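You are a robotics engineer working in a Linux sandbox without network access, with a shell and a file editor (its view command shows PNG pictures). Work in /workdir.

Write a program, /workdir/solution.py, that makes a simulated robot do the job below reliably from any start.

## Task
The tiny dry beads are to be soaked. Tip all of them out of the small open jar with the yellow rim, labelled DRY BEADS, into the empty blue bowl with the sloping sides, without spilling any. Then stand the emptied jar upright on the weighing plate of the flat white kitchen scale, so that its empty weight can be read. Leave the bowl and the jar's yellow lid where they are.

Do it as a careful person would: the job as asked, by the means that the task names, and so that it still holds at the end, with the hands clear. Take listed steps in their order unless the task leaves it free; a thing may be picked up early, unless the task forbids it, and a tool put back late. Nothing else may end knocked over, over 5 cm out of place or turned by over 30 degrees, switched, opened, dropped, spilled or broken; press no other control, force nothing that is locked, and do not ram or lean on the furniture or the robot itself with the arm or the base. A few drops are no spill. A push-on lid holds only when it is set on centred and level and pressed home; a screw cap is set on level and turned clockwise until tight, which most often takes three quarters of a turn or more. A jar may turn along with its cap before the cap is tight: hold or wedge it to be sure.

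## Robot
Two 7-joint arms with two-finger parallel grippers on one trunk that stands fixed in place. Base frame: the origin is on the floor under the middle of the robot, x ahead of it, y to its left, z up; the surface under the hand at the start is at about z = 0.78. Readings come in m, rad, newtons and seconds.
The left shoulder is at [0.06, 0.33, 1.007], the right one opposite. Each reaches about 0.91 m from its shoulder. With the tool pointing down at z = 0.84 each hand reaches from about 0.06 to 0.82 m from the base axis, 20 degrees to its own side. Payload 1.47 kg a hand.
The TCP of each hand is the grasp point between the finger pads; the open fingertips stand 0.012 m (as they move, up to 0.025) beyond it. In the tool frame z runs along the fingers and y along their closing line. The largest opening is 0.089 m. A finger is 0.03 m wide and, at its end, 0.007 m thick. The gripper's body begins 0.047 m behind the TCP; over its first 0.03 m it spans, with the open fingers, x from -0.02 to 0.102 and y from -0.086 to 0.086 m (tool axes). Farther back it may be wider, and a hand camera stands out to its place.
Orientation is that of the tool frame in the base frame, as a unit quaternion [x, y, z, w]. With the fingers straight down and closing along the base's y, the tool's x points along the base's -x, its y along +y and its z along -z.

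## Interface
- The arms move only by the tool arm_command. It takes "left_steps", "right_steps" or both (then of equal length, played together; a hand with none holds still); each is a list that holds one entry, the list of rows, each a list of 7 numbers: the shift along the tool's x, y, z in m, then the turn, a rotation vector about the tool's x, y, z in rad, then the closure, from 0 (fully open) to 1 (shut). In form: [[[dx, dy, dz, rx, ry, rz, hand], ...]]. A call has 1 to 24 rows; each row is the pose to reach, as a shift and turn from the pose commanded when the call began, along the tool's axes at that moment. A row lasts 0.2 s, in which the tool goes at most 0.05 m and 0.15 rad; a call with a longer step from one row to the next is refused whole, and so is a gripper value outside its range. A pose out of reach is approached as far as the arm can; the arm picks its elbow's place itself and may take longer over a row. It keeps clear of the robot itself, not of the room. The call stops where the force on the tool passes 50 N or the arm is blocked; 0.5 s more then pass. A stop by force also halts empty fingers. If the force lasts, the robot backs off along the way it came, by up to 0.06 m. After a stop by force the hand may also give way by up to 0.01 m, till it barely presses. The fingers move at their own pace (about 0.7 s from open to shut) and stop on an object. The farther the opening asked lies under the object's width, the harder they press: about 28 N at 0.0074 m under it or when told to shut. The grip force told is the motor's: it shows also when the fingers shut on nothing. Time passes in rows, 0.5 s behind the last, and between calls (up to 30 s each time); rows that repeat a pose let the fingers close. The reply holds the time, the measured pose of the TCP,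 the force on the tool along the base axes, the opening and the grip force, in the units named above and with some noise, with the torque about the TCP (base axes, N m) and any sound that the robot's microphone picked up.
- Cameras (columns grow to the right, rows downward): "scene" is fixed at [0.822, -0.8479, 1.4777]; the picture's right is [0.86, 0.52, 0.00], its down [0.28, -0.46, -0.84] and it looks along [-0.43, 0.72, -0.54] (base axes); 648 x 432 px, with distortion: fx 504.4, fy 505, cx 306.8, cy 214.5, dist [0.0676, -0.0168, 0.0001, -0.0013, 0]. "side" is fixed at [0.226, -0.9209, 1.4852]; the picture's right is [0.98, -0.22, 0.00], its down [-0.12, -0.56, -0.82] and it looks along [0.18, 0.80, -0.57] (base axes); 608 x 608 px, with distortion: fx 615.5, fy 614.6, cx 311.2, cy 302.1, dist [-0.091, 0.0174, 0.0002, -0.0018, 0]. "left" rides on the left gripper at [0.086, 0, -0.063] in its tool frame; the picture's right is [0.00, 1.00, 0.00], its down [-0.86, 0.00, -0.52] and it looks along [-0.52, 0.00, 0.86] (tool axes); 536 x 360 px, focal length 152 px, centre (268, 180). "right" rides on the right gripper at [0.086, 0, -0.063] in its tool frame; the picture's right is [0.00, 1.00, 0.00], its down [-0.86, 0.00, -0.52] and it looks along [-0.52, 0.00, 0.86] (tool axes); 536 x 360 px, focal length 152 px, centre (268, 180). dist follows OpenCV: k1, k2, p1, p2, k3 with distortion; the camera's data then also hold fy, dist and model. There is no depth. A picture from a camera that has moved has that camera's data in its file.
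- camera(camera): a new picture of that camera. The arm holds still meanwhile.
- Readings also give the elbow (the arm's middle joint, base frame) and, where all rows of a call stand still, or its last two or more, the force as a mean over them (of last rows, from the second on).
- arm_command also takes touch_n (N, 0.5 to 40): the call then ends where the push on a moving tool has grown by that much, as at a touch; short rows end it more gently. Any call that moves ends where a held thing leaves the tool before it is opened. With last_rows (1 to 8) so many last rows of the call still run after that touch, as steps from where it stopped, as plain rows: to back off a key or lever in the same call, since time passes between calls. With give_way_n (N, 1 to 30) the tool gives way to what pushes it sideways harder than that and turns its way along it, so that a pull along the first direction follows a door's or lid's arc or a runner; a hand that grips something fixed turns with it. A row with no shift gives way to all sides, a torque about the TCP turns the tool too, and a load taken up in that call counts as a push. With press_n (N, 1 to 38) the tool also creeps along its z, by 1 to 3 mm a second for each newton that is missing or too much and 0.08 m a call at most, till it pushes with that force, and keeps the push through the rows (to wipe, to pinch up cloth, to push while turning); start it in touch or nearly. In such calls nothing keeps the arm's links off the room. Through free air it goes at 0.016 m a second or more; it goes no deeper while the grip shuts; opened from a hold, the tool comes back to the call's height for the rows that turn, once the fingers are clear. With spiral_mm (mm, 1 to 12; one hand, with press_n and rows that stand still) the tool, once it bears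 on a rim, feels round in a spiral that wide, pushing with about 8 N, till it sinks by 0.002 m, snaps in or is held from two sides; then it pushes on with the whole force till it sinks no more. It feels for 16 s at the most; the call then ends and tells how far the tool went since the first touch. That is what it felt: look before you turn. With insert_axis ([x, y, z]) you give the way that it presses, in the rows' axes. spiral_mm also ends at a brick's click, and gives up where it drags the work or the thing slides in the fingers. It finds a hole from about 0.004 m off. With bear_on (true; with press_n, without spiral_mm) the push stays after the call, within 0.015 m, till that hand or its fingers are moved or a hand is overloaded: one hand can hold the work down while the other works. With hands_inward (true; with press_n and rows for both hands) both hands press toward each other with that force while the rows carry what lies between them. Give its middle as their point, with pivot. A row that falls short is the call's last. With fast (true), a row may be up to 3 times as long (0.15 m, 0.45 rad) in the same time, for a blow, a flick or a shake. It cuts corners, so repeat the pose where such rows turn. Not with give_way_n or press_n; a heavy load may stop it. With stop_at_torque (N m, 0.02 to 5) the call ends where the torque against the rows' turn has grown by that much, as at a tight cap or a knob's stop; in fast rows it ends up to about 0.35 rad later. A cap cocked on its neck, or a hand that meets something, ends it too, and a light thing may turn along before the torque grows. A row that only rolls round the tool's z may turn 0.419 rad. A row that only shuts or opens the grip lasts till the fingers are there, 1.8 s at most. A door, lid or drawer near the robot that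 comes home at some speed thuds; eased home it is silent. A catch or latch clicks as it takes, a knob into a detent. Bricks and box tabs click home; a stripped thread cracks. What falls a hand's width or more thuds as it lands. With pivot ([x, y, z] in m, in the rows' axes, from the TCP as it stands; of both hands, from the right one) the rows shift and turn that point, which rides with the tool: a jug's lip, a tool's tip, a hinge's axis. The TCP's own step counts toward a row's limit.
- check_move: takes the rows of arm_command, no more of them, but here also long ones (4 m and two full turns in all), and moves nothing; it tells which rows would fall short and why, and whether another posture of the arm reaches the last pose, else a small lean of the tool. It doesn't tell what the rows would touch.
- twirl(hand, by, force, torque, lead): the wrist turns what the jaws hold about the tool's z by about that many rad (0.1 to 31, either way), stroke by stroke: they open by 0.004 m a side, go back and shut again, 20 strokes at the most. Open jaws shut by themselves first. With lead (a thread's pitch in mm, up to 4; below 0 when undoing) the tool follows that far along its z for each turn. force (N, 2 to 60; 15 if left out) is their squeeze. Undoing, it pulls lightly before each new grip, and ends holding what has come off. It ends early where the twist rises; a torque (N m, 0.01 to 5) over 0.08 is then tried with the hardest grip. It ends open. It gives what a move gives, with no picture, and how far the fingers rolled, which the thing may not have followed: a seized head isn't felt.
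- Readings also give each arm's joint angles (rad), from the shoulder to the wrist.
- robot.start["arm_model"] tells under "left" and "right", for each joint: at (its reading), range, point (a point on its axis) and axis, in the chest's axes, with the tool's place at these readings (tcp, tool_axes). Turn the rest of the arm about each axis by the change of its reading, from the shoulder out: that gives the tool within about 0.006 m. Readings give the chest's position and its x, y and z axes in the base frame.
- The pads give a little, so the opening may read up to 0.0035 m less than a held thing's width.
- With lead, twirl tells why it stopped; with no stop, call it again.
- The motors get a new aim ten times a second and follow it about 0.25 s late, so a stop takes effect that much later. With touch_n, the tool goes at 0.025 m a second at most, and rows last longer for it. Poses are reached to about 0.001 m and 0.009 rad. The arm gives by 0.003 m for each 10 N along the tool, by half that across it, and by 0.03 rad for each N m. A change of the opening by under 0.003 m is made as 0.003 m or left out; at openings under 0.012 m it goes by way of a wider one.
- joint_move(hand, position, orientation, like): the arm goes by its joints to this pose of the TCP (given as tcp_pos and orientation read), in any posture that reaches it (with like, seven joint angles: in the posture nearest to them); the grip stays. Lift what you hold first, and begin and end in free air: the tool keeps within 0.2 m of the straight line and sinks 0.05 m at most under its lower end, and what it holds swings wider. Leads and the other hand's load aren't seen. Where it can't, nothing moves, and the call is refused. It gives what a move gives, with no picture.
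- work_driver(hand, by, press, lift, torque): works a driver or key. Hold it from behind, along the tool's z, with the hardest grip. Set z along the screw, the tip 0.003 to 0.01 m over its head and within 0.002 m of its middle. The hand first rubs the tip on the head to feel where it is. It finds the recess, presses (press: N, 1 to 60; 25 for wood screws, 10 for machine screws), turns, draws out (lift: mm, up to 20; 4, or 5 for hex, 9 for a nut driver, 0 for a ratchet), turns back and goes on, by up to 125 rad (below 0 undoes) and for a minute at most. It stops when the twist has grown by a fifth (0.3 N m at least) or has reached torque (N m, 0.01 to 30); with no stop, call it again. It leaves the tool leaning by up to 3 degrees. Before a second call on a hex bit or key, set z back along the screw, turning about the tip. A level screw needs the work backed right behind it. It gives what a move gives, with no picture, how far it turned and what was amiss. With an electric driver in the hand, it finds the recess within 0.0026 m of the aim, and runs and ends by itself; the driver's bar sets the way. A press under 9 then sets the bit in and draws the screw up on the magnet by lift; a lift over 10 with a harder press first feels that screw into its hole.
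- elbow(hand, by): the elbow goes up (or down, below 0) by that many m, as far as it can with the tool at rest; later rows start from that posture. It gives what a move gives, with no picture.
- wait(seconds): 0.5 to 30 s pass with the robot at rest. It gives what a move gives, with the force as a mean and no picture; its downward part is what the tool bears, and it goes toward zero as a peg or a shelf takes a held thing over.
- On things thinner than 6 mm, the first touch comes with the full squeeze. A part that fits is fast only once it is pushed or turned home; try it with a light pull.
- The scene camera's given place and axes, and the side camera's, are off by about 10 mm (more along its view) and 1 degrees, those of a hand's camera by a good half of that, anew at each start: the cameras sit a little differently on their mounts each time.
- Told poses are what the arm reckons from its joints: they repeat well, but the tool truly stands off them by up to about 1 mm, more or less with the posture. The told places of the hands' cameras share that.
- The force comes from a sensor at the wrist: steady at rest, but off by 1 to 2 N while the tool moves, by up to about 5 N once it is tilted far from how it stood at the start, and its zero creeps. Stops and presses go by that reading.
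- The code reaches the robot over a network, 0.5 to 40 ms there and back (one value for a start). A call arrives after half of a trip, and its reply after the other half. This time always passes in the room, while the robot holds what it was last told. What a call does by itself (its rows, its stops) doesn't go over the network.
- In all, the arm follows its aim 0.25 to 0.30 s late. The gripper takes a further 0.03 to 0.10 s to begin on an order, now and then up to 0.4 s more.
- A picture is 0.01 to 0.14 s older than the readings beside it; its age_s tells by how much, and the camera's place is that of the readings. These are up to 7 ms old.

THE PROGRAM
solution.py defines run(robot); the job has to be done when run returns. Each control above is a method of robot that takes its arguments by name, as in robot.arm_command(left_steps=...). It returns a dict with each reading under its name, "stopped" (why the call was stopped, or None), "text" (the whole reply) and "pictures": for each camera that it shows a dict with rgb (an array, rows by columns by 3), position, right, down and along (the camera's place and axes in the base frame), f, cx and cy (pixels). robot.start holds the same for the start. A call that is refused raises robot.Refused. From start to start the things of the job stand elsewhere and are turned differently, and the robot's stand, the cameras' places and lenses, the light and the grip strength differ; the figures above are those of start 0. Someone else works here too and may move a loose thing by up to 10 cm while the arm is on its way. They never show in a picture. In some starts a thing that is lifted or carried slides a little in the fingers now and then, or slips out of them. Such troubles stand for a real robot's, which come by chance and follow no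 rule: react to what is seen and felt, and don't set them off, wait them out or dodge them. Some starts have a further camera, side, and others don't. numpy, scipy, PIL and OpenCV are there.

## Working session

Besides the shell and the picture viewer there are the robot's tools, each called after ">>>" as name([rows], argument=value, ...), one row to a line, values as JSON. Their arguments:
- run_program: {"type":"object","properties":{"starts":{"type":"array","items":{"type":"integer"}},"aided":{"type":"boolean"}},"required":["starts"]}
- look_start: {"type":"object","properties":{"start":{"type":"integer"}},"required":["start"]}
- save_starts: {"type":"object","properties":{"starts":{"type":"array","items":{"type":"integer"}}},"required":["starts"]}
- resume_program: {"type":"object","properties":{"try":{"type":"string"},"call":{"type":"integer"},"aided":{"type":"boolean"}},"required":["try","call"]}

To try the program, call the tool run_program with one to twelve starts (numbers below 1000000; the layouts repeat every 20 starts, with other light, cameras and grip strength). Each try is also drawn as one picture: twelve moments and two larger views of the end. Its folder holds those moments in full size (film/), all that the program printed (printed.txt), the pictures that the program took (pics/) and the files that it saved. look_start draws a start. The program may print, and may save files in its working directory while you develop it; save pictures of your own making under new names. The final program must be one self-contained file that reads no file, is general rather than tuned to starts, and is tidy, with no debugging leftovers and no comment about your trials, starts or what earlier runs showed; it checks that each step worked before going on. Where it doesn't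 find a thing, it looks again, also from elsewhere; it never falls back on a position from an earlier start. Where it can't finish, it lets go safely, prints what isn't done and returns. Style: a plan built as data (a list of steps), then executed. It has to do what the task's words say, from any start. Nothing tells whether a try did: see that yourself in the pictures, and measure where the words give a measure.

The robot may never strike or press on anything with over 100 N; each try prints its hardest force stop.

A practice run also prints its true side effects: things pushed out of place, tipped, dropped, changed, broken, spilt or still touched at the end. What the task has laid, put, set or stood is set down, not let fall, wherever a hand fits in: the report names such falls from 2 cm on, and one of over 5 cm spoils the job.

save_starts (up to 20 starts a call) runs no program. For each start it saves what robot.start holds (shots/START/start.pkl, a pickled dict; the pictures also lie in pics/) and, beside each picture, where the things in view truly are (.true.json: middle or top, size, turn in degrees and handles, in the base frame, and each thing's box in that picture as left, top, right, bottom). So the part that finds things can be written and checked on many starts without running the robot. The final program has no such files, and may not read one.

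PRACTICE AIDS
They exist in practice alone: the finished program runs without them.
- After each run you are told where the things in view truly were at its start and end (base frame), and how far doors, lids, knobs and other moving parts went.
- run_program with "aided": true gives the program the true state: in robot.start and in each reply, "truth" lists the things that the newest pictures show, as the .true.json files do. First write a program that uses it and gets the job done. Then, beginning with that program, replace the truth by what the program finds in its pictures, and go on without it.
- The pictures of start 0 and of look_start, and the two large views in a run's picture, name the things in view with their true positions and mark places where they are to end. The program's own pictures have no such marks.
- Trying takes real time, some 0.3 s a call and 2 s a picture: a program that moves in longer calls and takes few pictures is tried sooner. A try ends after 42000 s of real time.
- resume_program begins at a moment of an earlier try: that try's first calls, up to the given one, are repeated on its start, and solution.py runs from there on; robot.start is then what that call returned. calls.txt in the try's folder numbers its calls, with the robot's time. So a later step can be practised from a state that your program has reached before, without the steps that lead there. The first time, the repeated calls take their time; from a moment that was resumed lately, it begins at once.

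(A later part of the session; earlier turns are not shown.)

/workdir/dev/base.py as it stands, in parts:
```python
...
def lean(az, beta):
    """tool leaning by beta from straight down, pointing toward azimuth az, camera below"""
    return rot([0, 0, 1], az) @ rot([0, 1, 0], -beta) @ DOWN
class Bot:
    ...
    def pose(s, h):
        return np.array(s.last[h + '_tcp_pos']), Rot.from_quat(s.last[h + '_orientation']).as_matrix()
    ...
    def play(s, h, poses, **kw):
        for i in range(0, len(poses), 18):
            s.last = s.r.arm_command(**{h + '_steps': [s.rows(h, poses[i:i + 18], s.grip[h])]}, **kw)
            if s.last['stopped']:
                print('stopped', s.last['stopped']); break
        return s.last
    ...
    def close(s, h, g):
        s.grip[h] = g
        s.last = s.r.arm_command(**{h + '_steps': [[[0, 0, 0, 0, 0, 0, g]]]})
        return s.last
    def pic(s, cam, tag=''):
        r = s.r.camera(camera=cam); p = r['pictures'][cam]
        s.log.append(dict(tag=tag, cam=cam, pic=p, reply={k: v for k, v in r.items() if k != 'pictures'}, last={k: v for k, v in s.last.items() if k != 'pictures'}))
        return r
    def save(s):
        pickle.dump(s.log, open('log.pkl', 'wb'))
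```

>>> run_program(starts=[16], aided=true)

```text
start 16: the program ran to its end; ended at 87 s after 52 calls; force stops 0; side effects: none; picture: runs/002_start16/film.png
truly, at the start (base frame, m): dry beads jar middle [0.582, -0.391, 0.806], turned 147.0 degrees; soaking bowl middle [0.479, 0.122, 0.81], turned -62.0 degrees; kitchen scale pan top [0.767, 0.09, 0.798], turned -90.0 degrees; kitchen scale tare button middle [0.663, 0.035, 0.799], slid to -0.0 (shut 0.0, open 0.002)
truly, at the end (base frame, m): dry beads jar middle [0.582, -0.391, 0.806], turned 147.0 degrees; soaking bowl middle [0.479, 0.122, 0.81], turned -62.0 degrees; kitchen scale pan top [0.767, 0.09, 0.798], turned -90.0 degrees; spoon middle [0.554, -0.24, 0.789], turned -82.0 degrees; kitchen scale tare button middle [0.663, 0.035, 0.799], slid to -0.0 (shut 0.0, open 0.002); dry beads jar lid middle [0.48, -0.35, 0.786], turned -90.0 degrees; bead bowl middle [0.689, -0.24, 0.808], turned -90.0 degrees; kitchen scale middle [0.749, 0.09, 0.789], turned -90.0 degrees
truly, parts that move: kitchen scale tare button slides from 0 (shut) to 2 (open) mm: -0 at the start, -0 to -0 on the way, -0 at the end
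entre': [0.479, 0.122, 0.81], 'size': [0.132, 0.129, 0.059], 'yaw': -62.0, 'tilt': 0, 'foot_top_z': [0.78, 0.839]}, {'name': 'kitchen scale pan', 'top': [0.767, 0.09, 0.798], 'size': [0.146, 0.14], 'yaw': -90.0}, {'name': 'kitchen scale tare button', 'centre': [0.663, 0.035, 0.799], 'handles': [[0.663, 0.035, 0.801]], 'moves': 'slides', 'axis': [0.0, 0.0, -1.0], 'now': -0.0, 'shut_open': [0.0, 0.002]}, {'name': 'spoon', 'centre': [0.554, -0.24, 0.789], 'size': [0.189, 0.039, 0.018], 'yaw': -82.0, 'tilt': 0, 'foot_top_z': [0.78, 0.798], 'handles': [[0.55, -0.214, 0.788]]}, {'name': 'dry beads jar lid', 'centre': [0.48, -0.35, 0.786], 'size': [0.047, 0.047, 0.012], 'yaw': -90.0, 'tilt': 0, 'foot_top_z': [0.78, 0.792]}, {'name': 'bead bowl', 'centre': [0.689, -0.24, 0.808], 'size': [0.124, 0.121, 0.056], 'yaw': -90.0, 'tilt': 0, 'foot_top_z': [0.78, 0.836]}, {'name': 'kitchen scale', 'centre': [0.749, 0.09, 0.789], 'size': [0.17, 0.22, 0.018], 'yaw': -90.0, 'tilt': 0, 'foot_top_z': [0.78, 0.798]}], 'pictures': {}}
stopped stopped in row 17 (right hand): the force on the tool changed by as much as was asked; the commanded pose now lies on the row's line, as far along as the tool got
-20 [0.4206, -0.0803, 0.8057] [-0.4, -0.2, 1.0] [-0.01, -0.03, -0.01] [0.937, 0.222, -0.461, 2.314, 0.661, 0.763, -2.126] 58.6
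stopped stopped in row 17 (right hand): the force on the tool changed by as much as was asked; the commanded pose now lies on the row's line, as far along as the tool got
-35 [0.4206, -0.0809, 0.8066] [0.4, -0.1, 0.8] [-0.03, 0.06, 0.03] [0.84, 0.307, -0.503, 2.25, 0.937, 1.004, -2.426] 64.7
stopped stopped in row 17 (right hand): the force on the tool changed by as much as was asked; the commanded pose now lies on the row's line, as far along as the tool got
-50 [0.4199, -0.0803, 0.8056] [0.6, -0.3, 1.7] [-0.09, 0.06, 0.03] [0.67, 0.435, -0.463, 2.168, 1.089, 1.274, -2.611] 70.8
stopped stopped in row 18 (right hand): the force on the tool changed by as much as was asked; the commanded pose now lies on the row's line, as far along as the tool got
-60 [0.4208, -0.0796, 0.8039] [0.4, 0.1, 0.7] [-0.08, 0.08, 0.05] [0.571, 0.543, -0.433, 2.096, 1.152, 1.452, -2.697] 77.2
stopped stopped in row 18 (right hand): the force on the tool changed by as much as was asked; the commanded pose now lies on the row's line, as far along as the tool got
-70 [0.4199, -0.0799, 0.8032] [0.2, 0.3, 0.6] [-0.09, 0.03, 0.03] [0.476, 0.646, -0.393, 2.035, 1.203, 1.613, -2.756] 84.9
```

```bash
cd /workdir; ls runs runs/002_start16 runs/002_start16/pics; cut -c1-420 runs/002_start16/printed.txt; head -20 runs/002_start16/calls.txt | cut -c1-200
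```

```text
runs:
002_start16

runs/002_start16:
calls.txt
film
film.png
log.pkl
pics
printed.txt
solution.py

runs/002_start16/pics:
000_left.json
000_left.png
000_right.json
000_right.png
000_scene.json
000_scene.png
000_side.json
000_side.png
002_scene.json
002_scene.png
023_side.json
023_side.png
024_scene.json
024_scene.png
036_side.json
036_side.png
037_scene.json
037_scene.png
052_side.json
052_side.png
053_scene.json
053_scene.png
062_side.json
062_side.png
063_scene.json
063_scene.png
t: 2.2
left_tcp_pos: [0.377, 0.1044, 1.1298]
left_orientation: [0.001, 1.0, 0.001, 0.0]
left_force: [-0.1, -0.1, 0.0]
left_ft_torque: [0.02, -0.02, 0.01]
left_gripper_width: 0.0888
left_grasp_force: 0.1
left_joint angles: [0.78, -0.281, -0.131, 1.861, -0.038, 1.56, -2.489]
left_elbow: [0.043, 0.3569, 1.3031]
right_tcp_pos: [0.4204, -0.0502, 0.9508]
right_orientation: [0.001, 1.0, -0.001, -0.001]
right_force: [-0.3, -0.1, 0.6]
right_ft_torque: [0.0, -0.04, 0.01]
right_gripper_width: 0.0888
right_grasp_force: 0.0
right_joint angles: [1.243, -0.03, -0.578, 2.117, -0.019, 1.051, -2.466]
right_elbow: [0.0989, -0.306, 1.3007]
right joints allow a turn about the tool's z of: [5.411, -0.524]
chest position: [-0.0, 0.0003, 1.007]
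chest axes: [[1.0, 0.0, 0.0], [0.0, 1.0, 0.0], [0.0, 0.0, 1.0]]
dict_keys(['stopped', 'text', 't', 'left_tcp_pos', 'left_orientation', 'left_force', 'left_ft_torque', 'left_gripper_width', 'left_grasp_force', 'left_joint angles', 'left_elbow', 'right_tcp_pos', 'right_orientation', 'right_force', 'right_ft_torque', 'right_gripper_width', 'right_grasp_force', 'right_joint angles', 'right_elbow', "right joints allow a turn about the tool's z of", 'chest position', 'chest axes', 'tru
taken
dict_keys(['stopped', 'text', 'taken', 'truth', 'pictures'])
t: 3.5
left_tcp_pos: [0.377, 0.1045, 1.1298]
left_orientation: [0.001, 1.0, 0.001, 0.0]
left_force: [0.1, 0.0, 0.0]
left_mean force: [0.0, -0.02, 0.03]
left_ft_torque: [0.0, 0.01, 0.01]
left_gripper_width: 0.0888
left_grasp_force: 0.0
left_joint angles: [0.78, -0.281, -0.131, 1.861, -0.037, 1.56, -2.489]
left_elbow: [0.043, 0.3569, 1.3031]
right_tcp_pos: [0.42, -0.0503, 0.9503]
right_orientation: [0.0, 1.0, -0.001, 0.0]
right_force: [-0.5, 0.1, 0.1]
right_mean force: [-0.59, 0.07, 0.2]
right_ft_torque: [-0.02, -0.07, 0.0]
right_gripper_width: 0.0559
right_grasp_force: 0.0
right_joint angles: [1.243, -0.031, -0.578, 2.121, -0.019, 1.049, -2.464]
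right_elbow: [0.098, -0.3061, 1.301]
right joints allow a turn about the tool's z of: [5.411, -0.524]
chest position: [-0.0, 0.0003, 1.007]
chest axes: [[1.0, 0.0, 0.0], [0.0, 1.0, 0.0], [0.0, 0.0, 1.0]]
stopped stopped in row 18 (right hand): the force on the tool changed by as much as was asked; the commanded pose now lies on the row's line, as far along as the tool got
0 [0.4203, -0.0493, 0.8021] [0.1, -0.2, 1.0] [0.0, 0.0, 0.01] 0.0559 [1.222, 0.269, -0.557, 2.281, 0.237, 0.644, -2.651] 8.6
stopped stopped in row 17 (right hand): the force on the tool changed by as much as was asked; the commanded pose now lies on the row's line, as far along as the tool got
20 [0.4195, -0.0501, 0.8058] [-0.3, 0.1, 0.8] [-0.1, 0.03, -0.04] 0.0559 [1.218, 0.155, -0.534, 2.501, -0.553, 0.276, -1.922] 14.9
stopped stopped in row 18 (right hand): the force on the tool changed by as much as was asked; the commanded pose now lies on the row's line, as far along as the tool got
30 [0.4207, -0.05, 0.8063] [0.2, 0.2, 0.8] [-0.02, 0.04, -0.02] 0.0559 [1.134, 0.152, -0.461, 2.491, -1.185, 0.276, -1.33] 20.9
stopped stopped in row 17 (right hand): the force on the tool changed by as much as was asked; the commanded pose now lies on the row's line, as far along as the tool got
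36 [0.4203, -0.0498, 0.8067] [0.2, 0.1, 0.9] [-0.05, 0.03, -0.04] 0.0559 [1.079, 0.148, -0.368, 2.485, -1.508, 0.351, -1.007] 26.9
stopped stopped in row 18 (right hand): the force on the tool changed by as much as was asked; the commanded pose now lies on the row's line, as far along as the tool got
42 [0.4195, -0.0499, 0.8065] [-0.1, 0.6, 1.1] [-0.08, 0.04, -0.06] 0.0559 [1.051, 0.15, -0.286, 2.498, -1.712, 0.456, -0.763] 32.9
stopped stopped in row 17 (right hand): the force on the tool changed by as much as was asked; the commanded pose now lies on the row's line, as far along as the tool got
48 [0.4202, -0.0495, 0.8066] [0.4, 0.5, 0.5] [-0.08, 0.08, -0.07] 0.0559 [1.037, 0.159, -0.222, 2.513, -1.827, 0.559, -0.627] 38.8
stopped stopped in row 13 (right hand): the force on the tool changed by as much as was asked; the commanded pose now lies on the row's line, as far along as the tool got
56 [0.421, -0.0493, 0.8236] [0.7, 0.6, 0.3] [-0.08, 0.09, -0.08] 0.0559 [1.045, 0.136, -0.147, 2.557, -1.902, 0.745, -0.504] 44.0
stopped stopped in row 10 (right hand): the force on the tool changed by as much as was asked; the commanded pose now lies on the row's line, as far along as the tool got
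66 [0.42, -0.0496, 0.8435] [0.6, 0.6, 0.1] [-0.08, 0.06, -0.09] 0.0559 [1.07, 0.133, -0.077, 2.597, -1.929, 0.953, -0.422] 48.5
{'stopped': None, 'text': 'right hand would fall short: row 2 (row 2: the arm is stretched; short by 0.629 m and 0.0 rad; no clear posture reaches the last pose from here)', 'right hand would fall short': 'row 2 (row 2: the arm is stretched; short by 0.629 m and 0.0 rad; no clear posture reaches the last pose from here)', 'truth': [{'name': 'dry beads jar', 'centre': [0.582, -0.391, 0.806], 'size': [0.056, 0.056, 0.0
stopped stopped in row 17 (right hand): the force on the tool changed by as much as was asked; the commanded pose now lies on the row's line, as far along as the tool got
-20 [0.4206, -0.0803, 0.8057] [-0.4, -0.2, 1.0] [-0.01, -0.03, -0.01] [0.937, 0.222, -0.461, 2.314, 0.661, 0.763, -2.126] 58.6
stopped stopped in row 17 (right hand): the force on the tool changed by as much as was asked; the commanded pose now lies on the row's line, as far along as the tool got
-35 [0.4206, -0.0809, 0.8066] [0.4, -0.1, 0.8] [-0.03, 0.06, 0.03] [0.84, 0.307, -0.503, 2.25, 0.937, 1.004, -2.426] 64.7
stopped stopped in row 17 (right hand): the force on the tool changed by as much as was asked; the commanded pose now lies on the row's line, as far along as the tool got
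-50 [0.4199, -0.0803, 0.8056] [0.6, -0.3, 1.7] [-0.09, 0.06, 0.03] [0.67, 0.435, -0.463, 2.168, 1.089, 1.274, -2.611] 70.8
stopped stopped in row 18 (right hand): the force on the tool changed by as much as was asked; the commanded pose now lies on the row's line, as far along as the tool got
-60 [0.4208, -0.0796, 0.8039] [0.4, 0.1, 0.7] [-0.08, 0.08, 0.05] [0.571, 0.543, -0.433, 2.096, 1.152, 1.452, -2.697] 77.2
stopped stopped in row 18 (right hand): the force on the tool changed by as much as was asked; the commanded pose now lies on the row's line, as far along as the tool got
-70 [0.4199, -0.0799, 0.8032] [0.2, 0.3, 0.6] [-0.09, 0.03, 0.03] [0.476, 0.646, -0.393, 2.035, 1.203, 1.613, -2.756] 84.9
1 2.2 s arm_command
2 2.3 s camera
3 3.5 s arm_command
4 4.5 s arm_command
5 8.6 s arm_command
6 9.6 s arm_command
7 10.9 s arm_command
8 14.9 s arm_command
9 15.9 s arm_command
10 16.9 s arm_command
11 20.9 s arm_command
12 22.1 s arm_command
13 22.9 s arm_command
14 26.9 s arm_command
15 27.9 s arm_command
16 28.8 s arm_command
17 32.9 s arm_command
18 32.9 s camera
19 33.0 s camera
20 34.1 s arm_command
```

View /workdir/runs/002_start16/film.png

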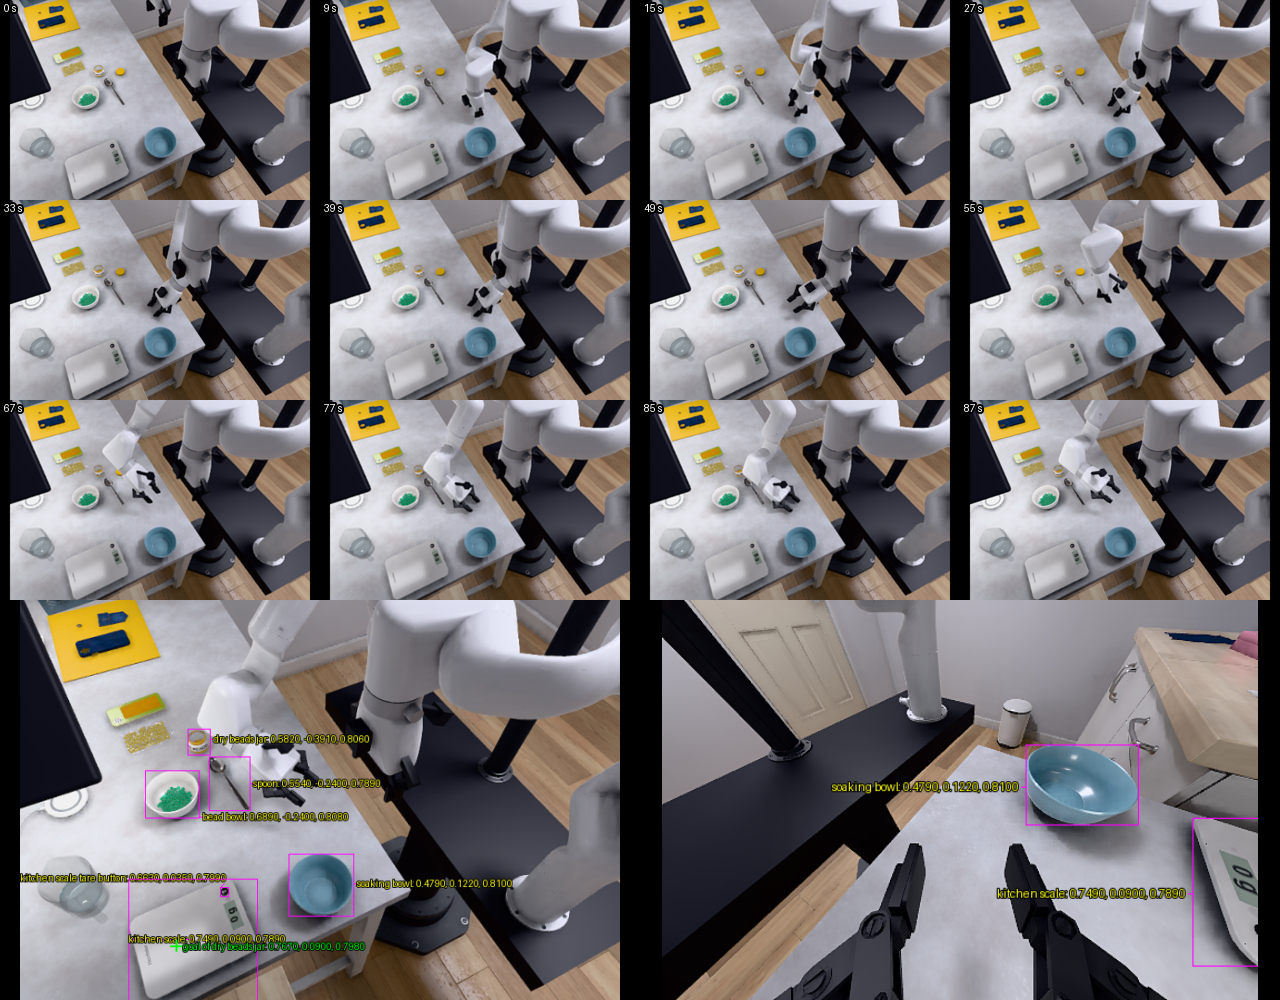

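```bash
cd /workdir && cat >> dev/base.py <<'EOF'
rad = np.radians
def sweep(b, h, a, c, step=0.04, turn=0.12, **kw):
    """a, c: (p, az, lean)"""
    n = max(1, int(np.ceil(max(np.linalg.norm(np.subtract(c[0], a[0])) / step, np.hypot(c[1] - a[1], c[2] - a[2]) / turn))))
    P = [(np.add(a[0], np.subtract(c[0], a[0]) * k / n), lean(a[1] + (c[1] - a[1]) * k / n, a[2] + (c[2] - a[2]) * k / n)) for k in range(1, n + 1)]
    return b.play(h, P, **kw)
def truth(r, name):
    for t in r['truth']:
        if t['name'] == name: return t
def show(b, h, tag=''):
    r = b.last
    print(tag, 't', r['t'], 'p', r[h + '_tcp_pos'], 'F', r[h + '_force'], r.get(h + '_mean force'), 'T', r[h + '_ft_torque'], 'w', r[h + '_gripper_width'], r[h + '_grasp_force'], 'q', r[h + '_joint angles'], [ (k, v) for k, v in r.items() if 'sound' in k or 'hear' in k])
EOF
cat dev/base.py > solution.py; cat >> solution.py <<'EOF'
def run(robot):
    b = Bot(robot); h = 'right'
    jar = np.array(truth(robot.start, 'dry beads jar')['centre']); jar[2] = 0.78
    bowl = np.array(truth(robot.start, 'soaking bowl')['centre']); bowl[2] = 0.78
    Z = np.array([0, 0, 1.0])
    beta = rad(48); az = rad(-140)
    u = np.array([np.cos(az), np.sin(az), 0])
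    sweep(b, 'left', (b.pose('left')[0], 0, 0), (bowl + [-0.10, 0.125, 0.17], rad(-20), rad(20)))
    s0 = (b.pose(h)[0], 0, 0); s1 = (jar + 0.2 * Z, az, 0)
    sweep(b, h, s0, s1); show(b, h); b.pic('right', 'above')
    g = jar + 0.036 * Z - 0.004 * u
    s2 = (g + 0.08 * Z, az, beta); sweep(b, h, s1, s2); show(b, h); r = b.pic('right', 'hover')
    print(truth(r, 'dry beads jar'))
    s3 = (g, az, beta); sweep(b, h, s2, s3, step=0.01, touch_n=4); show(b, h); b.pic('right', 'open')
    b.close(h, 1 - 0.048 / 0.089); show(b, h, 'closed'); b.pic('right', 'closed'); b.pic('side')
    s4 = (g + 0.08 * Z, az, beta); sweep(b, h, s3, s4, step=0.015); show(b, h, 'lifted'); r = b.pic('right', 'lifted')
    print(truth(r, 'dry beads jar'))
    R = lean(az, beta)
    lip = R.T @ (jar + 0.053 * Z + 0.02 * u - g)
    def at(theta, height):
        Rr = lean(az, beta - theta)
        return (bowl + height * Z - Rr @ lip, az, beta - theta)
    s = at(rad(40), 0.115); sweep(b, h, s4, s, step=0.025, turn=0.08); show(b, h, 'over bowl')
    for th in [50, 60, 70, 80, 90, 100, 110, 120, 130, 140]:
        n = at(rad(th), 0.10 if th < 70 else 0.088); sweep(b, h, s, n, step=0.01, turn=0.04); s = n
        b.last = robot.wait(seconds=1.0); show(b, h, th)
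        r = b.pic('right', th); b.pic('left', th); print(truth(r, 'dry beads jar'))
        if th in (100, 140): b.pic('side'); b.pic('scene')
    print(b.last['text'])
    n = at(rad(40), 0.115); sweep(b, h, s, n, step=0.02, turn=0.1); s = n; b.pic('right', 'back'); b.pic('left', 'back')
    sweep(b, h, s, s4, step=0.03); sweep(b, h, s4, (g - 0.005 * Z, az, beta), step=0.01, touch_n=2); show(b, h, 'down')
    b.close(h, 0); sweep(b, h, s3, s2); sweep(b, h, s2, s1); b.pic('right', 'end')
    b.save()
EOF
```

```text
(no output)
```

>>> run_program(starts=[2], aided=true)

```text
start 2: the program ran to its end; ended at 66 s after 67 calls; force stops 0; side effects: none; picture: runs/003_start2/film.png
truly, at the start (base frame, m): dry beads jar middle [0.312, -0.269, 0.806], turned -118.0 degrees; soaking bowl middle [0.435, 0.008, 0.81], turned -152.0 degrees; kitchen scale pan top [0.768, 0.078, 0.798], turned -90.0 degrees; dry beads jar lid middle [0.43, -0.3, 0.786], turned -90.0 degrees; spoon middle [0.555, -0.252, 0.789], turned -82.0 degrees
truly, at the end (base frame, m): dry beads jar middle [0.311, -0.269, 0.806], turned -118.0 degrees; soaking bowl middle [0.435, 0.008, 0.81], turned -152.0 degrees; kitchen scale pan top [0.768, 0.078, 0.798], turned -90.0 degrees; dry beads jar lid middle [0.43, -0.3, 0.786], turned -90.0 degrees; spoon middle [0.555, -0.252, 0.789], turned -82.0 degrees; kitchen scale tare button middle [0.664, 0.023, 0.799], slid to -0.0 (shut 0.0, open 0.002); bead bowl middle [0.69, -0.252, 0.808], turned -90.0 degrees; water bead pouch middle [0.647, -0.436, 0.786]; kitchen scale middle [0.75, 0.078, 0.789], turned -90.0 degrees
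truly, parts that move: kitchen scale tare button slides from 0 (shut) to 2 (open) mm: -0 at the start, -0 to -0 on the way, -0 at the end
, 0.023, 0.892], 'size': [0.056, 0.056, 0.053], 'yaw': -27.0, 'tilt': 100, 'foot_top_z': [0.852, 0.933]}
110 t 41.0 p [0.4412, 0.0122, 0.8961] F [0.4, -0.1, -0.6] [0.29, -0.06, -0.67] T [0.01, -0.03, 0.03] w 0.0551 20.5 q [1.791, 0.639, -1.182, 2.688, -0.319, -1.0, 0.7] []
{'name': 'dry beads jar', 'centre': [0.449, 0.019, 0.895], 'size': [0.056, 0.056, 0.053], 'yaw': -10.0, 'tilt': 110, 'foot_top_z': [0.852, 0.938]}
120 t 44.1 p [0.4372, 0.01, 0.8969] F [0.8, -0.4, -0.7] [0.67, -0.26, -0.83] T [0.02, -0.03, 0.09] w 0.0551 20.2 q [1.714, 0.819, -1.044, 2.693, -0.093, -1.278, 0.721] []
{'name': 'dry beads jar', 'centre': [0.445, 0.017, 0.898], 'size': [0.056, 0.056, 0.053], 'yaw': 1.0, 'tilt': 120, 'foot_top_z': [0.853, 0.942]}
130 t 47.2 p [0.4331, 0.0066, 0.8976] F [0.4, -0.3, -1.2] [0.39, -0.3, -1.02] T [0.07, -0.13, 0.05] w 0.0551 20.0 q [1.655, 1.002, -0.911, 2.649, 0.169, -1.504, 0.77] []
{'name': 'dry beads jar', 'centre': [0.441, 0.013, 0.9], 'size': [0.056, 0.056, 0.053], 'yaw': 7.0, 'tilt': 130, 'foot_top_z': [0.855, 0.945]}
140 t 50.2 p [0.4292, 0.0034, 0.897] F [0.8, -0.3, -0.8] [0.7, -0.15, -0.94] T [0.01, -0.09, 0.08] w 0.0551 20.3 q [1.637, 1.192, -0.855, 2.574, 0.4, -1.653, 0.88] []
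{'name': 'dry beads jar', 'centre': [0.436, 0.01, 0.901], 'size': [0.056, 0.056, 0.053], 'yaw': 12.0, 'tilt': 140, 'foot_top_z': [0.857, 0.945]}
t: 50.2
left_tcp_pos: [0.3349, 0.1331, 0.9498]
left_orientation: [0.17, 0.97, -0.031, 0.171]
left_force: [-0.2, 0.0, -1.2]
left_mean force: [-0.2, -0.05, -1.09]
left_ft_torque: [0.01, -0.1, 0.01]
left_gripper_width: 0.0887
left_grasp_force: 0.1
left_joint angles: [0.915, -0.714, -0.241, 2.789, -0.408, 0.759, -2.527]
left_elbow: [-0.0242, 0.4591, 1.262]
right_tcp_pos: [0.4292, 0.0034, 0.897]
right_orientation: [0.653, 0.237, 0.675, -0.247]
right_force: [0.8, -0.3, -0.8]
right_mean force: [0.7, -0.15, -0.94]
right_ft_torque: [0.01, -0.09, 0.08]
right_gripper_width: 0.0551
right_grasp_force: 20.3
right_joint angles: [1.637, 1.192, -0.855, 2.574, 0.4, -1.653, 0.88]
right_elbow: [0.0809, -0.043, 1.083]
chest position: [0.0002, -0.0001, 1.0069]
chest axes: [[1.0, 0.0, 0.0], [0.0, 1.0, 0.0], [0.0, 0.0, 1.0]]
stopped stopped in row 9 (right hand): the force on the tool changed by as much as was asked; the commanded pose now lies on the row's line, as far along as the tool got
down t 61.5 p [0.3148, -0.2658, 0.8156] F [-0.3, -0.1, 0.2] None T [0.01, 0.01, 0.01] w 0.0548 20.7 q [0.6, 0.265, -0.18, 2.285, -0.166, 1.408, -0.194] []
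```

```bash
cd /workdir; cut -c1-300 runs/003_start2/printed.txt | head -30; cat > dev/sheet.py <<'EOF'
import sys, pickle
from PIL import Image, ImageDraw
def sheet(items, out, cols=3, crop=None, scale=1.0):
    ims=[]
    for tag, rgb in items:
        im=Image.fromarray(rgb)
        if crop: im=im.crop(crop)
        if scale!=1: im=im.resize((int(im.width*scale),int(im.height*scale)),Image.BICUBIC)
        ImageDraw.Draw(im).text((4,4),str(tag),fill=(255,0,255)); ims.append(im)
    W=max(i.width for i in ims);H=max(i.height for i in ims)
    M=Image.new('RGB',(cols*W,-(-len(ims)//cols)*H))
    for k,im in enumerate(ims): M.paste(im,((k%cols)*W,(k//cols)*H))
    M.save(out)
EOF
python3 -c "
import sys; sys.path.insert(0,'dev')
from sheet import *
L=pickle.load(open('runs/003_start2/log.pkl','rb'))
sheet([(l['tag'],l['pic']['rgb']) for l in L if l['cam']=='right'],'view/a.png',cols=4,crop=(68,0,468,300))
sheet([(l['tag'],l['pic']['rgb']) for l in L if l['cam']=='left'],'view/b.png',cols=4,crop=(30,0,330,300),scale=1.4)
sheet([(l['tag'],l['pic']['rgb']) for l in L if l['cam'] in ('side','scene')],'view/c.png',cols=3)
"
```

```text
 t 7.2 p [0.3116, -0.2695, 0.9796] F [-0.2, -0.2, 0.2] None T [0.02, -0.02, 0.0] w 0.0887 0.0 q [0.421, -0.784, -0.148, 2.642, -0.106, 1.279, -0.349] []
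 t 9.2 p [0.3152, -0.2662, 0.896] F [0.1, 0.4, 0.0] None T [-0.03, 0.01, 0.03] w 0.0887 0.1 q [0.456, 0.096, -0.023, 2.227, -0.195, 1.639, -0.199] []
{'name': 'dry beads jar', 'centre': [0.312, -0.269, 0.806], 'size': [0.056, 0.056, 0.053], 'yaw': -118.0, 'tilt': 0, 'foot_top_z': [0.78, 0.833]}
 t 13.0 p [0.3156, -0.2667, 0.816] F [-0.2, 0.3, 0.0] None T [-0.01, -0.01, 0.04] w 0.0887 0.0 q [0.447, 0.26, -0.019, 2.283, -0.206, 1.415, -0.154] []
closed t 14.1 p [0.3156, -0.2668, 0.816] F [-0.1, 0.1, 0.1] [-0.16, 0.16, -0.03] T [0.0, 0.0, 0.02] w 0.0551 20.3 q [0.447, 0.26, -0.021, 2.285, -0.206, 1.415, -0.154] []
lifted t 15.9 p [0.3155, -0.2659, 0.8964] F [-0.3, 0.0, -0.7] None T [-0.01, 0.01, 0.01] w 0.0551 19.7 q [0.445, 0.094, -0.01, 2.227, -0.197, 1.637, -0.197] []
{'name': 'dry beads jar', 'centre': [0.312, -0.269, 0.887], 'size': [0.056, 0.056, 0.053], 'yaw': -117.0, 'tilt': 0, 'foot_top_z': [0.86, 0.914]}
over bowl t 19.2 p [0.4582, 0.0266, 0.8974] F [-0.1, 0.0, -0.1] None T [0.0, -0.02, 0.0] w 0.0551 20.3 q [0.651, 0.384, 0.091, 1.719, -0.03, 1.176, 0.051] []
50 t 22.3 p [0.4567, 0.0255, 0.8873] F [-0.2, -0.3, -0.2] [-0.34, -0.32, -0.32] T [0.03, -0.03, 0.0] w 0.0551 20.1 q [0.644, 0.274, 0.093, 1.941, -0.03, 0.902, 0.052] []
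{'name': 'dry beads jar', 'centre': [0.46, 0.028, 0.878], 'size': [0.056, 0.056, 0.053], 'yaw': -108.0, 'tilt': 49, 'foot_top_z': [0.833, 0.923]}
60 t 25.3 p [0.4555, 0.0249, 0.8921] F [-0.2, -0.1, -0.1] [-0.22, -0.06, -0.46] T [0.0, -0.04, 0.0] w 0.0551 20.7 q [0.642, 0.159, 0.094, 2.14, -0.037, 0.632, 0.063] []
{'name': 'dry beads jar', 'centre': [0.46, 0.029, 0.884], 'size': [0.056, 0.056, 0.053], 'yaw': -101.0, 'tilt': 60, 'foot_top_z': [0.839, 0.929]}
70 t 28.4 p [0.4531, 0.0238, 0.8852] F [0.0, 0.0, -0.4] [0.13, -0.2, -0.37] T [-0.02, -0.02, 0.01] w 0.0551 19.8 q [0.642, 0.105, 0.089, 2.318, -0.063, 0.34, 0.089] []
{'name': 'dry beads jar', 'centre': [0.458, 0.029, 0.878], 'size': [0.056, 0.056, 0.053], 'yaw': -90.0, 'tilt': 70, 'foot_top_z': [0.835, 0.921]}
80 t 31.5 p [0.4512, 0.0218, 0.8879] F [-0.2, -0.5, -0.6] [-0.1, -0.24, -0.53] T [0.05, -0.05, 0.02] w 0.0551 20.5 q [0.667, 0.072, 0.038, 2.466, -0.216, 0.042, 0.218] []
{'name': 'dry beads jar', 'centre': [0.458, 0.027, 0.882], 'size': [0.056, 0.056, 0.053], 'yaw': -73.0, 'tilt': 80, 'foot_top_z': [0.842, 0.923]}
90 t 34.7 p [0.4484, 0.0184, 0.8923] F [-0.1, -0.2, -0.6] [0.12, -0.26, -0.48] T [0.01, -0.05, 0.01] w 0.0551 20.1 q [1.62, 0.166, -1.051, 2.529, -0.749, -0.284, 0.731] []
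{'name': 'dry beads jar', 'centre': [0.455, 0.025, 0.888], 'size': [0.056, 0.056, 0.053], 'yaw': -50.0, 'tilt': 90, 'foot_top_z': [0.851, 0.924]}
100 t 37.8 p [0.4442, 0.0167, 0.8949] F [0.2, -0.3, -0.8] [0.17, -0.27, -0.73] T [0.05, -0.04, 0.04] w 0.0551 20.8 q [1.852, 0.426, -1.274, 2.635, -0.522, -0.665, 0.7] []
{'name': 'dry beads jar', 'centre': [0.452, 0.023, 0.892], 'size': [0.056, 0.056, 0.053], 'yaw': -27.0, 'tilt': 100, 'foot_top_z': [0.852, 0.933]}
110 t 41.0 p [0.4412, 0.0122, 0.8961] F [0.4, -0.1, -0.6] [0.29, -0.06, -0.67] T [0.01, -0.03, 0.03] w 0.0551 20.5 q [1.791, 0.639, -1.182, 2.688, -0.319, -1.0, 0.7] []
{'name': 'dry beads jar', 'centre': [0.449, 0.019, 0.895], 'size': [0.056, 0.056, 0.053], 'yaw': -10.0, 'tilt': 110, 'foot_top_z': [0.852, 0.938]}
120 t 44.1 p [0.4372, 0.01, 0.8969] F [0.8, -0.4, -0.7] [0.67, -0.26, -0.83] T [0.02, -0.03, 0.09] w 0.0551 20.2 q [1.714, 0.819, -1.044, 2.693, -0.093, -1.278, 0.721] []
{'name': 'dry beads jar', 'centre': [0.445, 0.017, 0.898], 'size': [0.056, 0.056, 0.053], 'yaw': 1.0, 'tilt': 120, 'foot_top_z': [0.853, 0.942]}
130 t 47.2 p [0.4331, 0.0066, 0.8976] F [0.4, -0.3, -1.2] [0.39, -0.3, -1.02] T [0.07, -0.13, 0.05] w 0.0551 20.0 q [1.655, 1.002, -0.911, 2.649, 0.169, -1.504, 0.77] []
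{'name': 'dry beads jar', 'centre': [0.441, 0.013, 0.9], 'size': [0.056, 0.056, 0.053], 'yaw': 7.0, 'tilt': 130, 'foot_top_z': [0.855, 0.945]}
140 t 50.2 p [0.4292, 0.0034, 0.897] F [0.8, -0.3, -0.8] [0.7, -0.15, -0.94] T [0.01, -0.09, 0.08] w 0.0551 20.3 q [1.637, 1.192, -0.855, 2.574, 0.4, -1.653, 0.88] []
{'name': 'dry beads jar', 'centre': [0.436, 0.01, 0.901], 'size': [0.056, 0.056, 0.053], 'yaw': 12.0, 'tilt': 140, 'foot_top_z': [0.857, 0.945]}
t: 50.2
left_tcp_pos: [0.3349, 0.1331, 0.9498]
```

View /workdir/view/a.png

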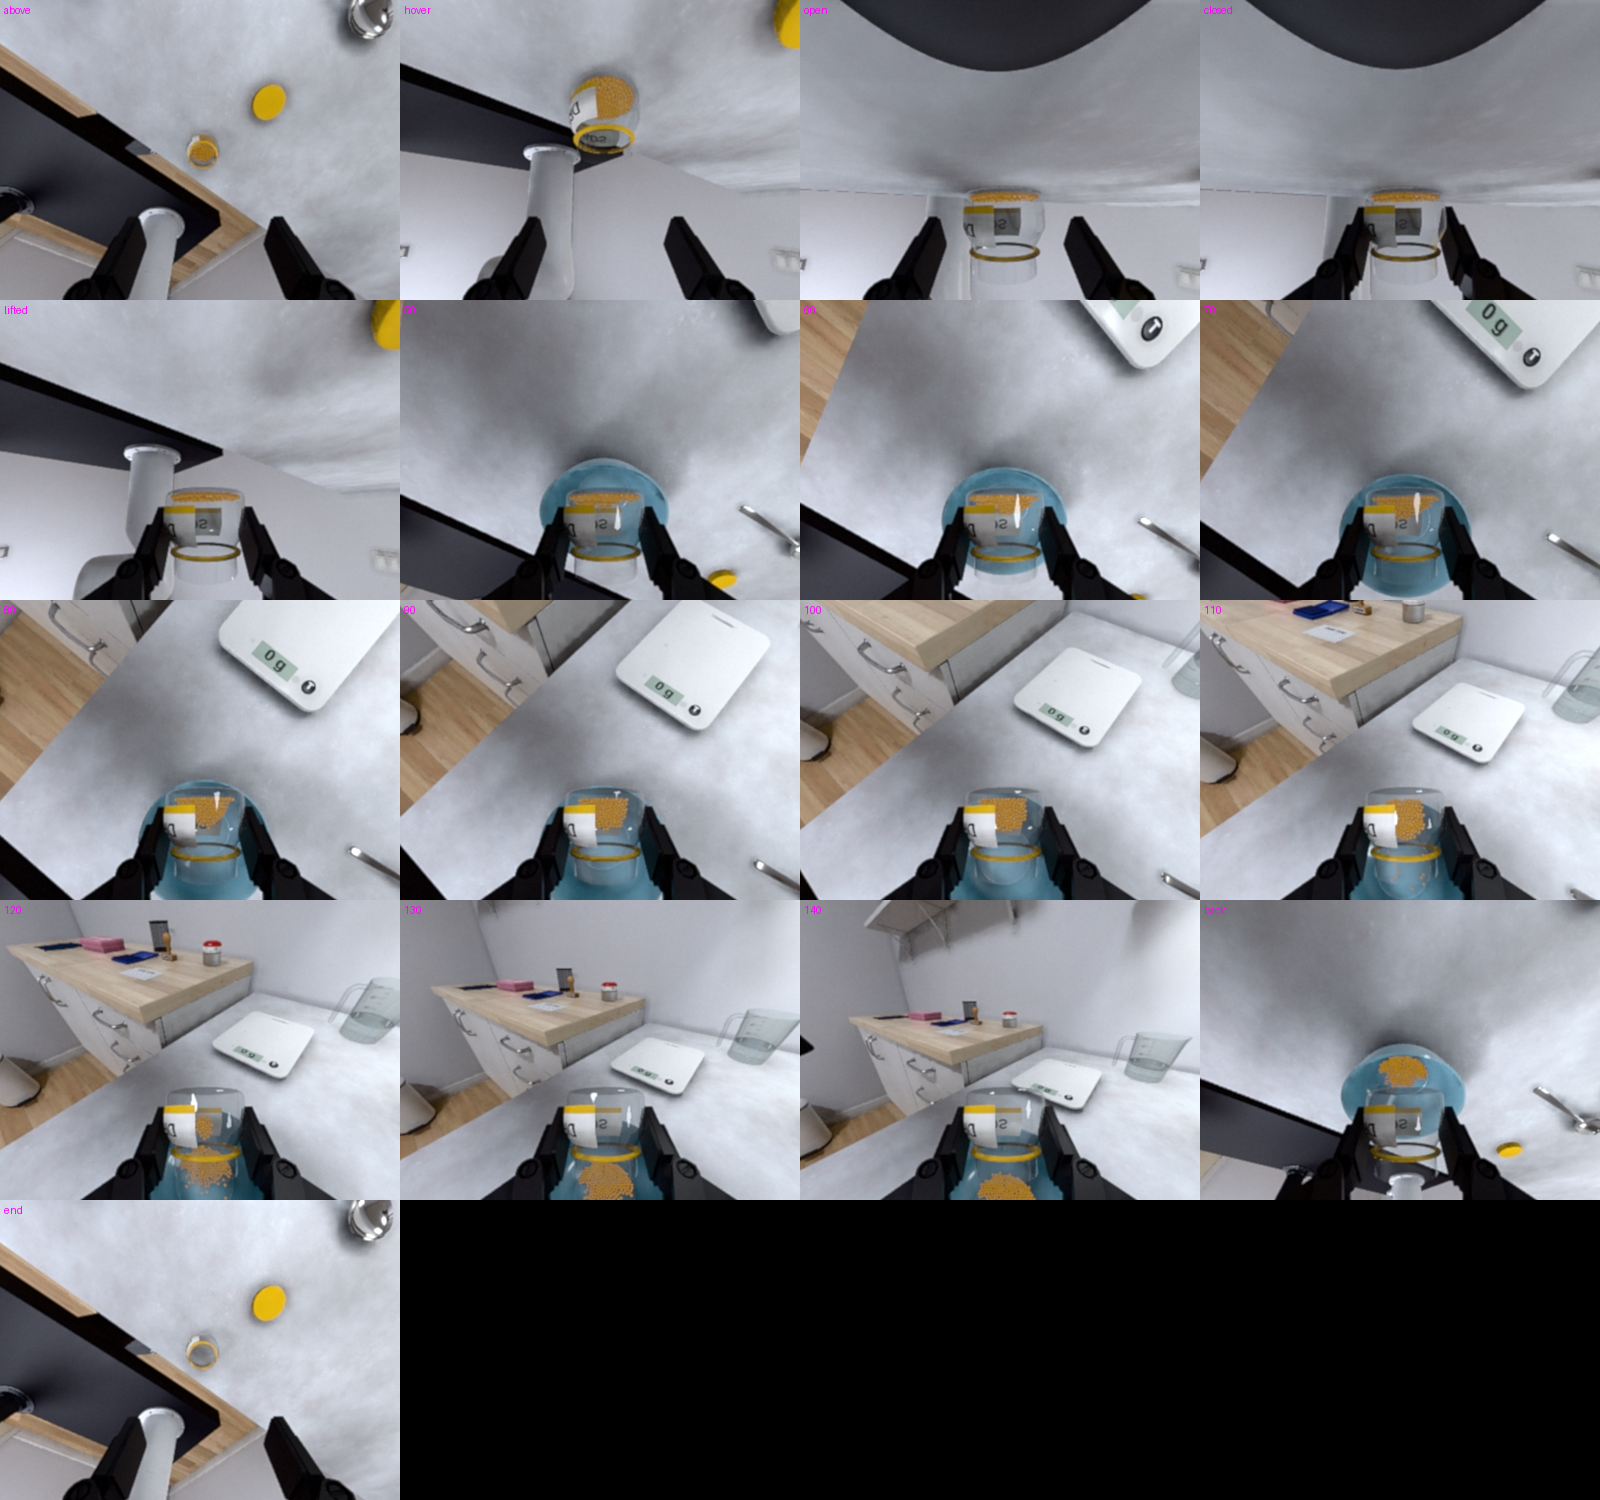

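View /workdir/view/b.png

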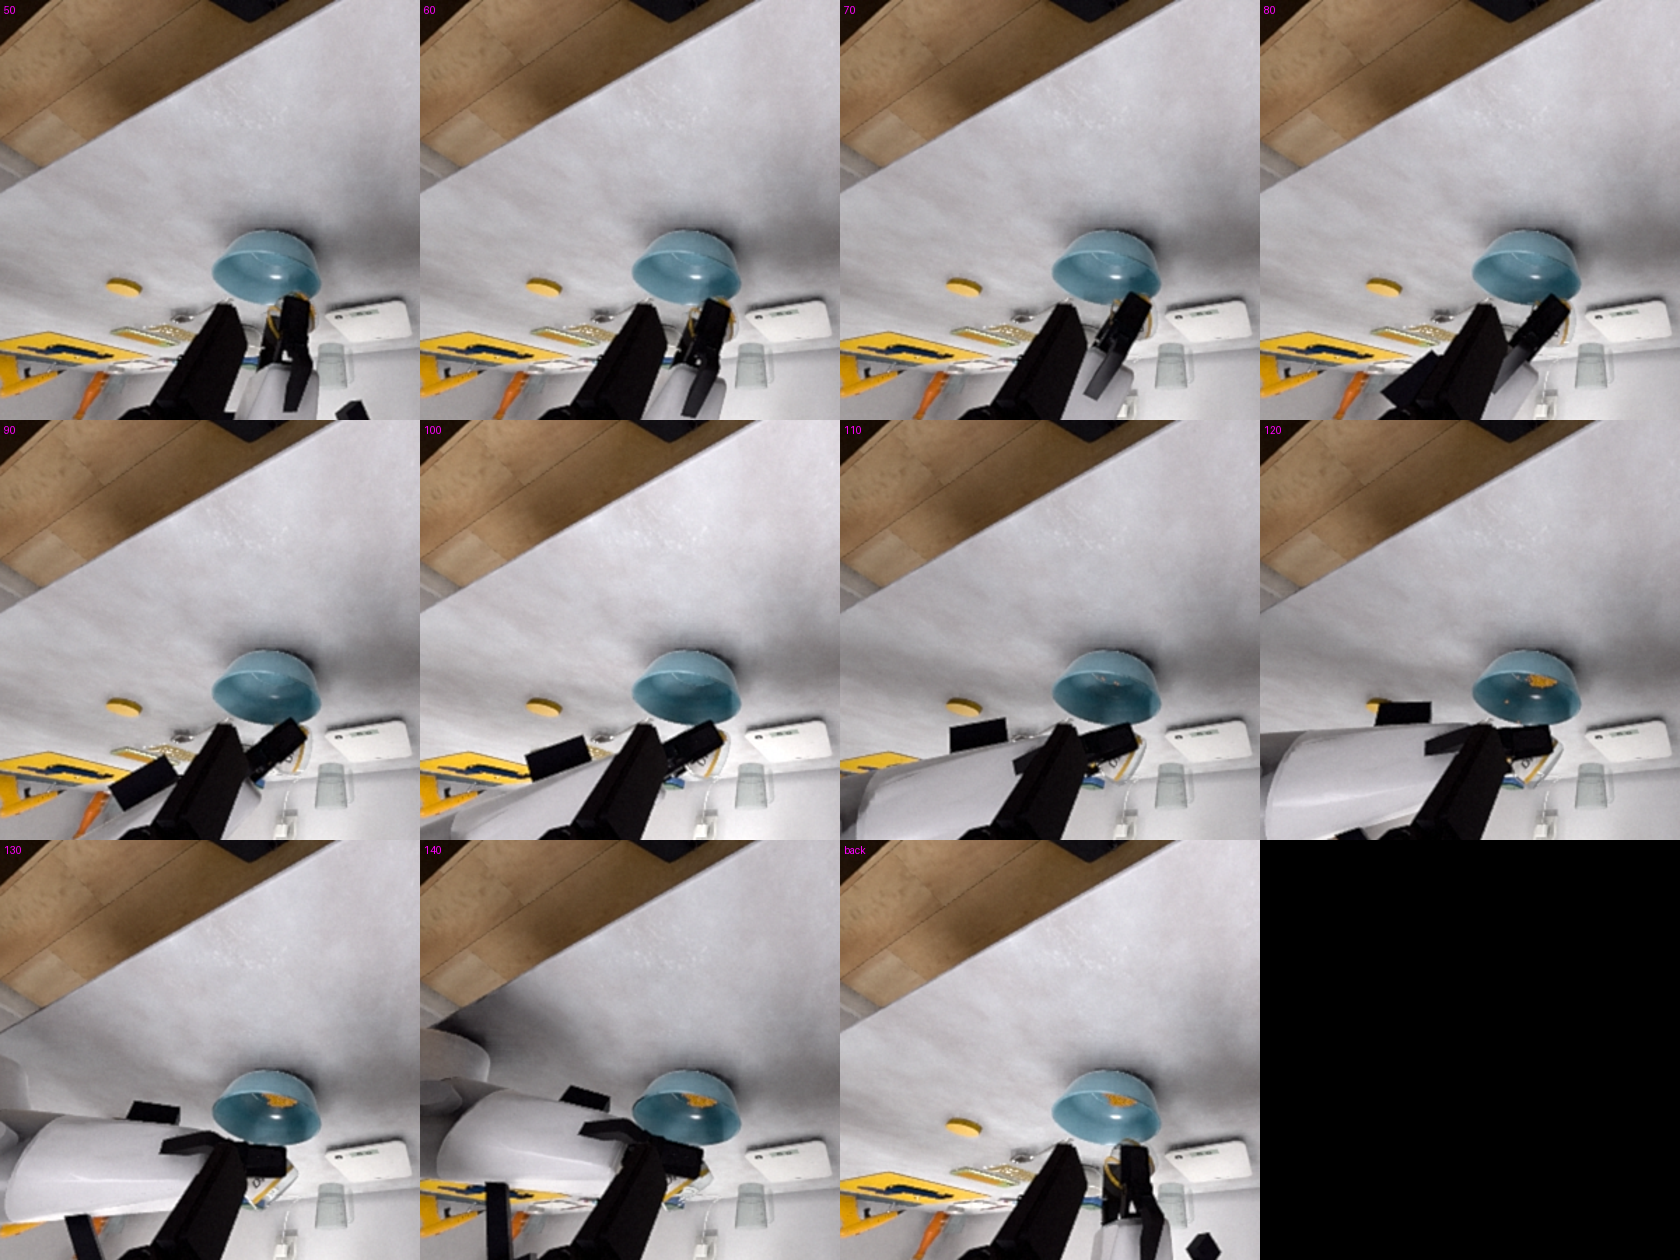

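```bash
cd /workdir; python3 -c "
import sys; sys.path.insert(0,'dev')
from sheet import *
L=pickle.load(open('runs/003_start2/log.pkl','rb'))
sheet([(l['tag'],l['pic']['rgb']) for l in L if l['cam']=='right' and l['tag'] in ('open','lifted',100,110,120,130,140,'back')],'view/a.png',cols=4,crop=(200,150,350,360),scale=3.2)
"
```

```text
(no output)
```

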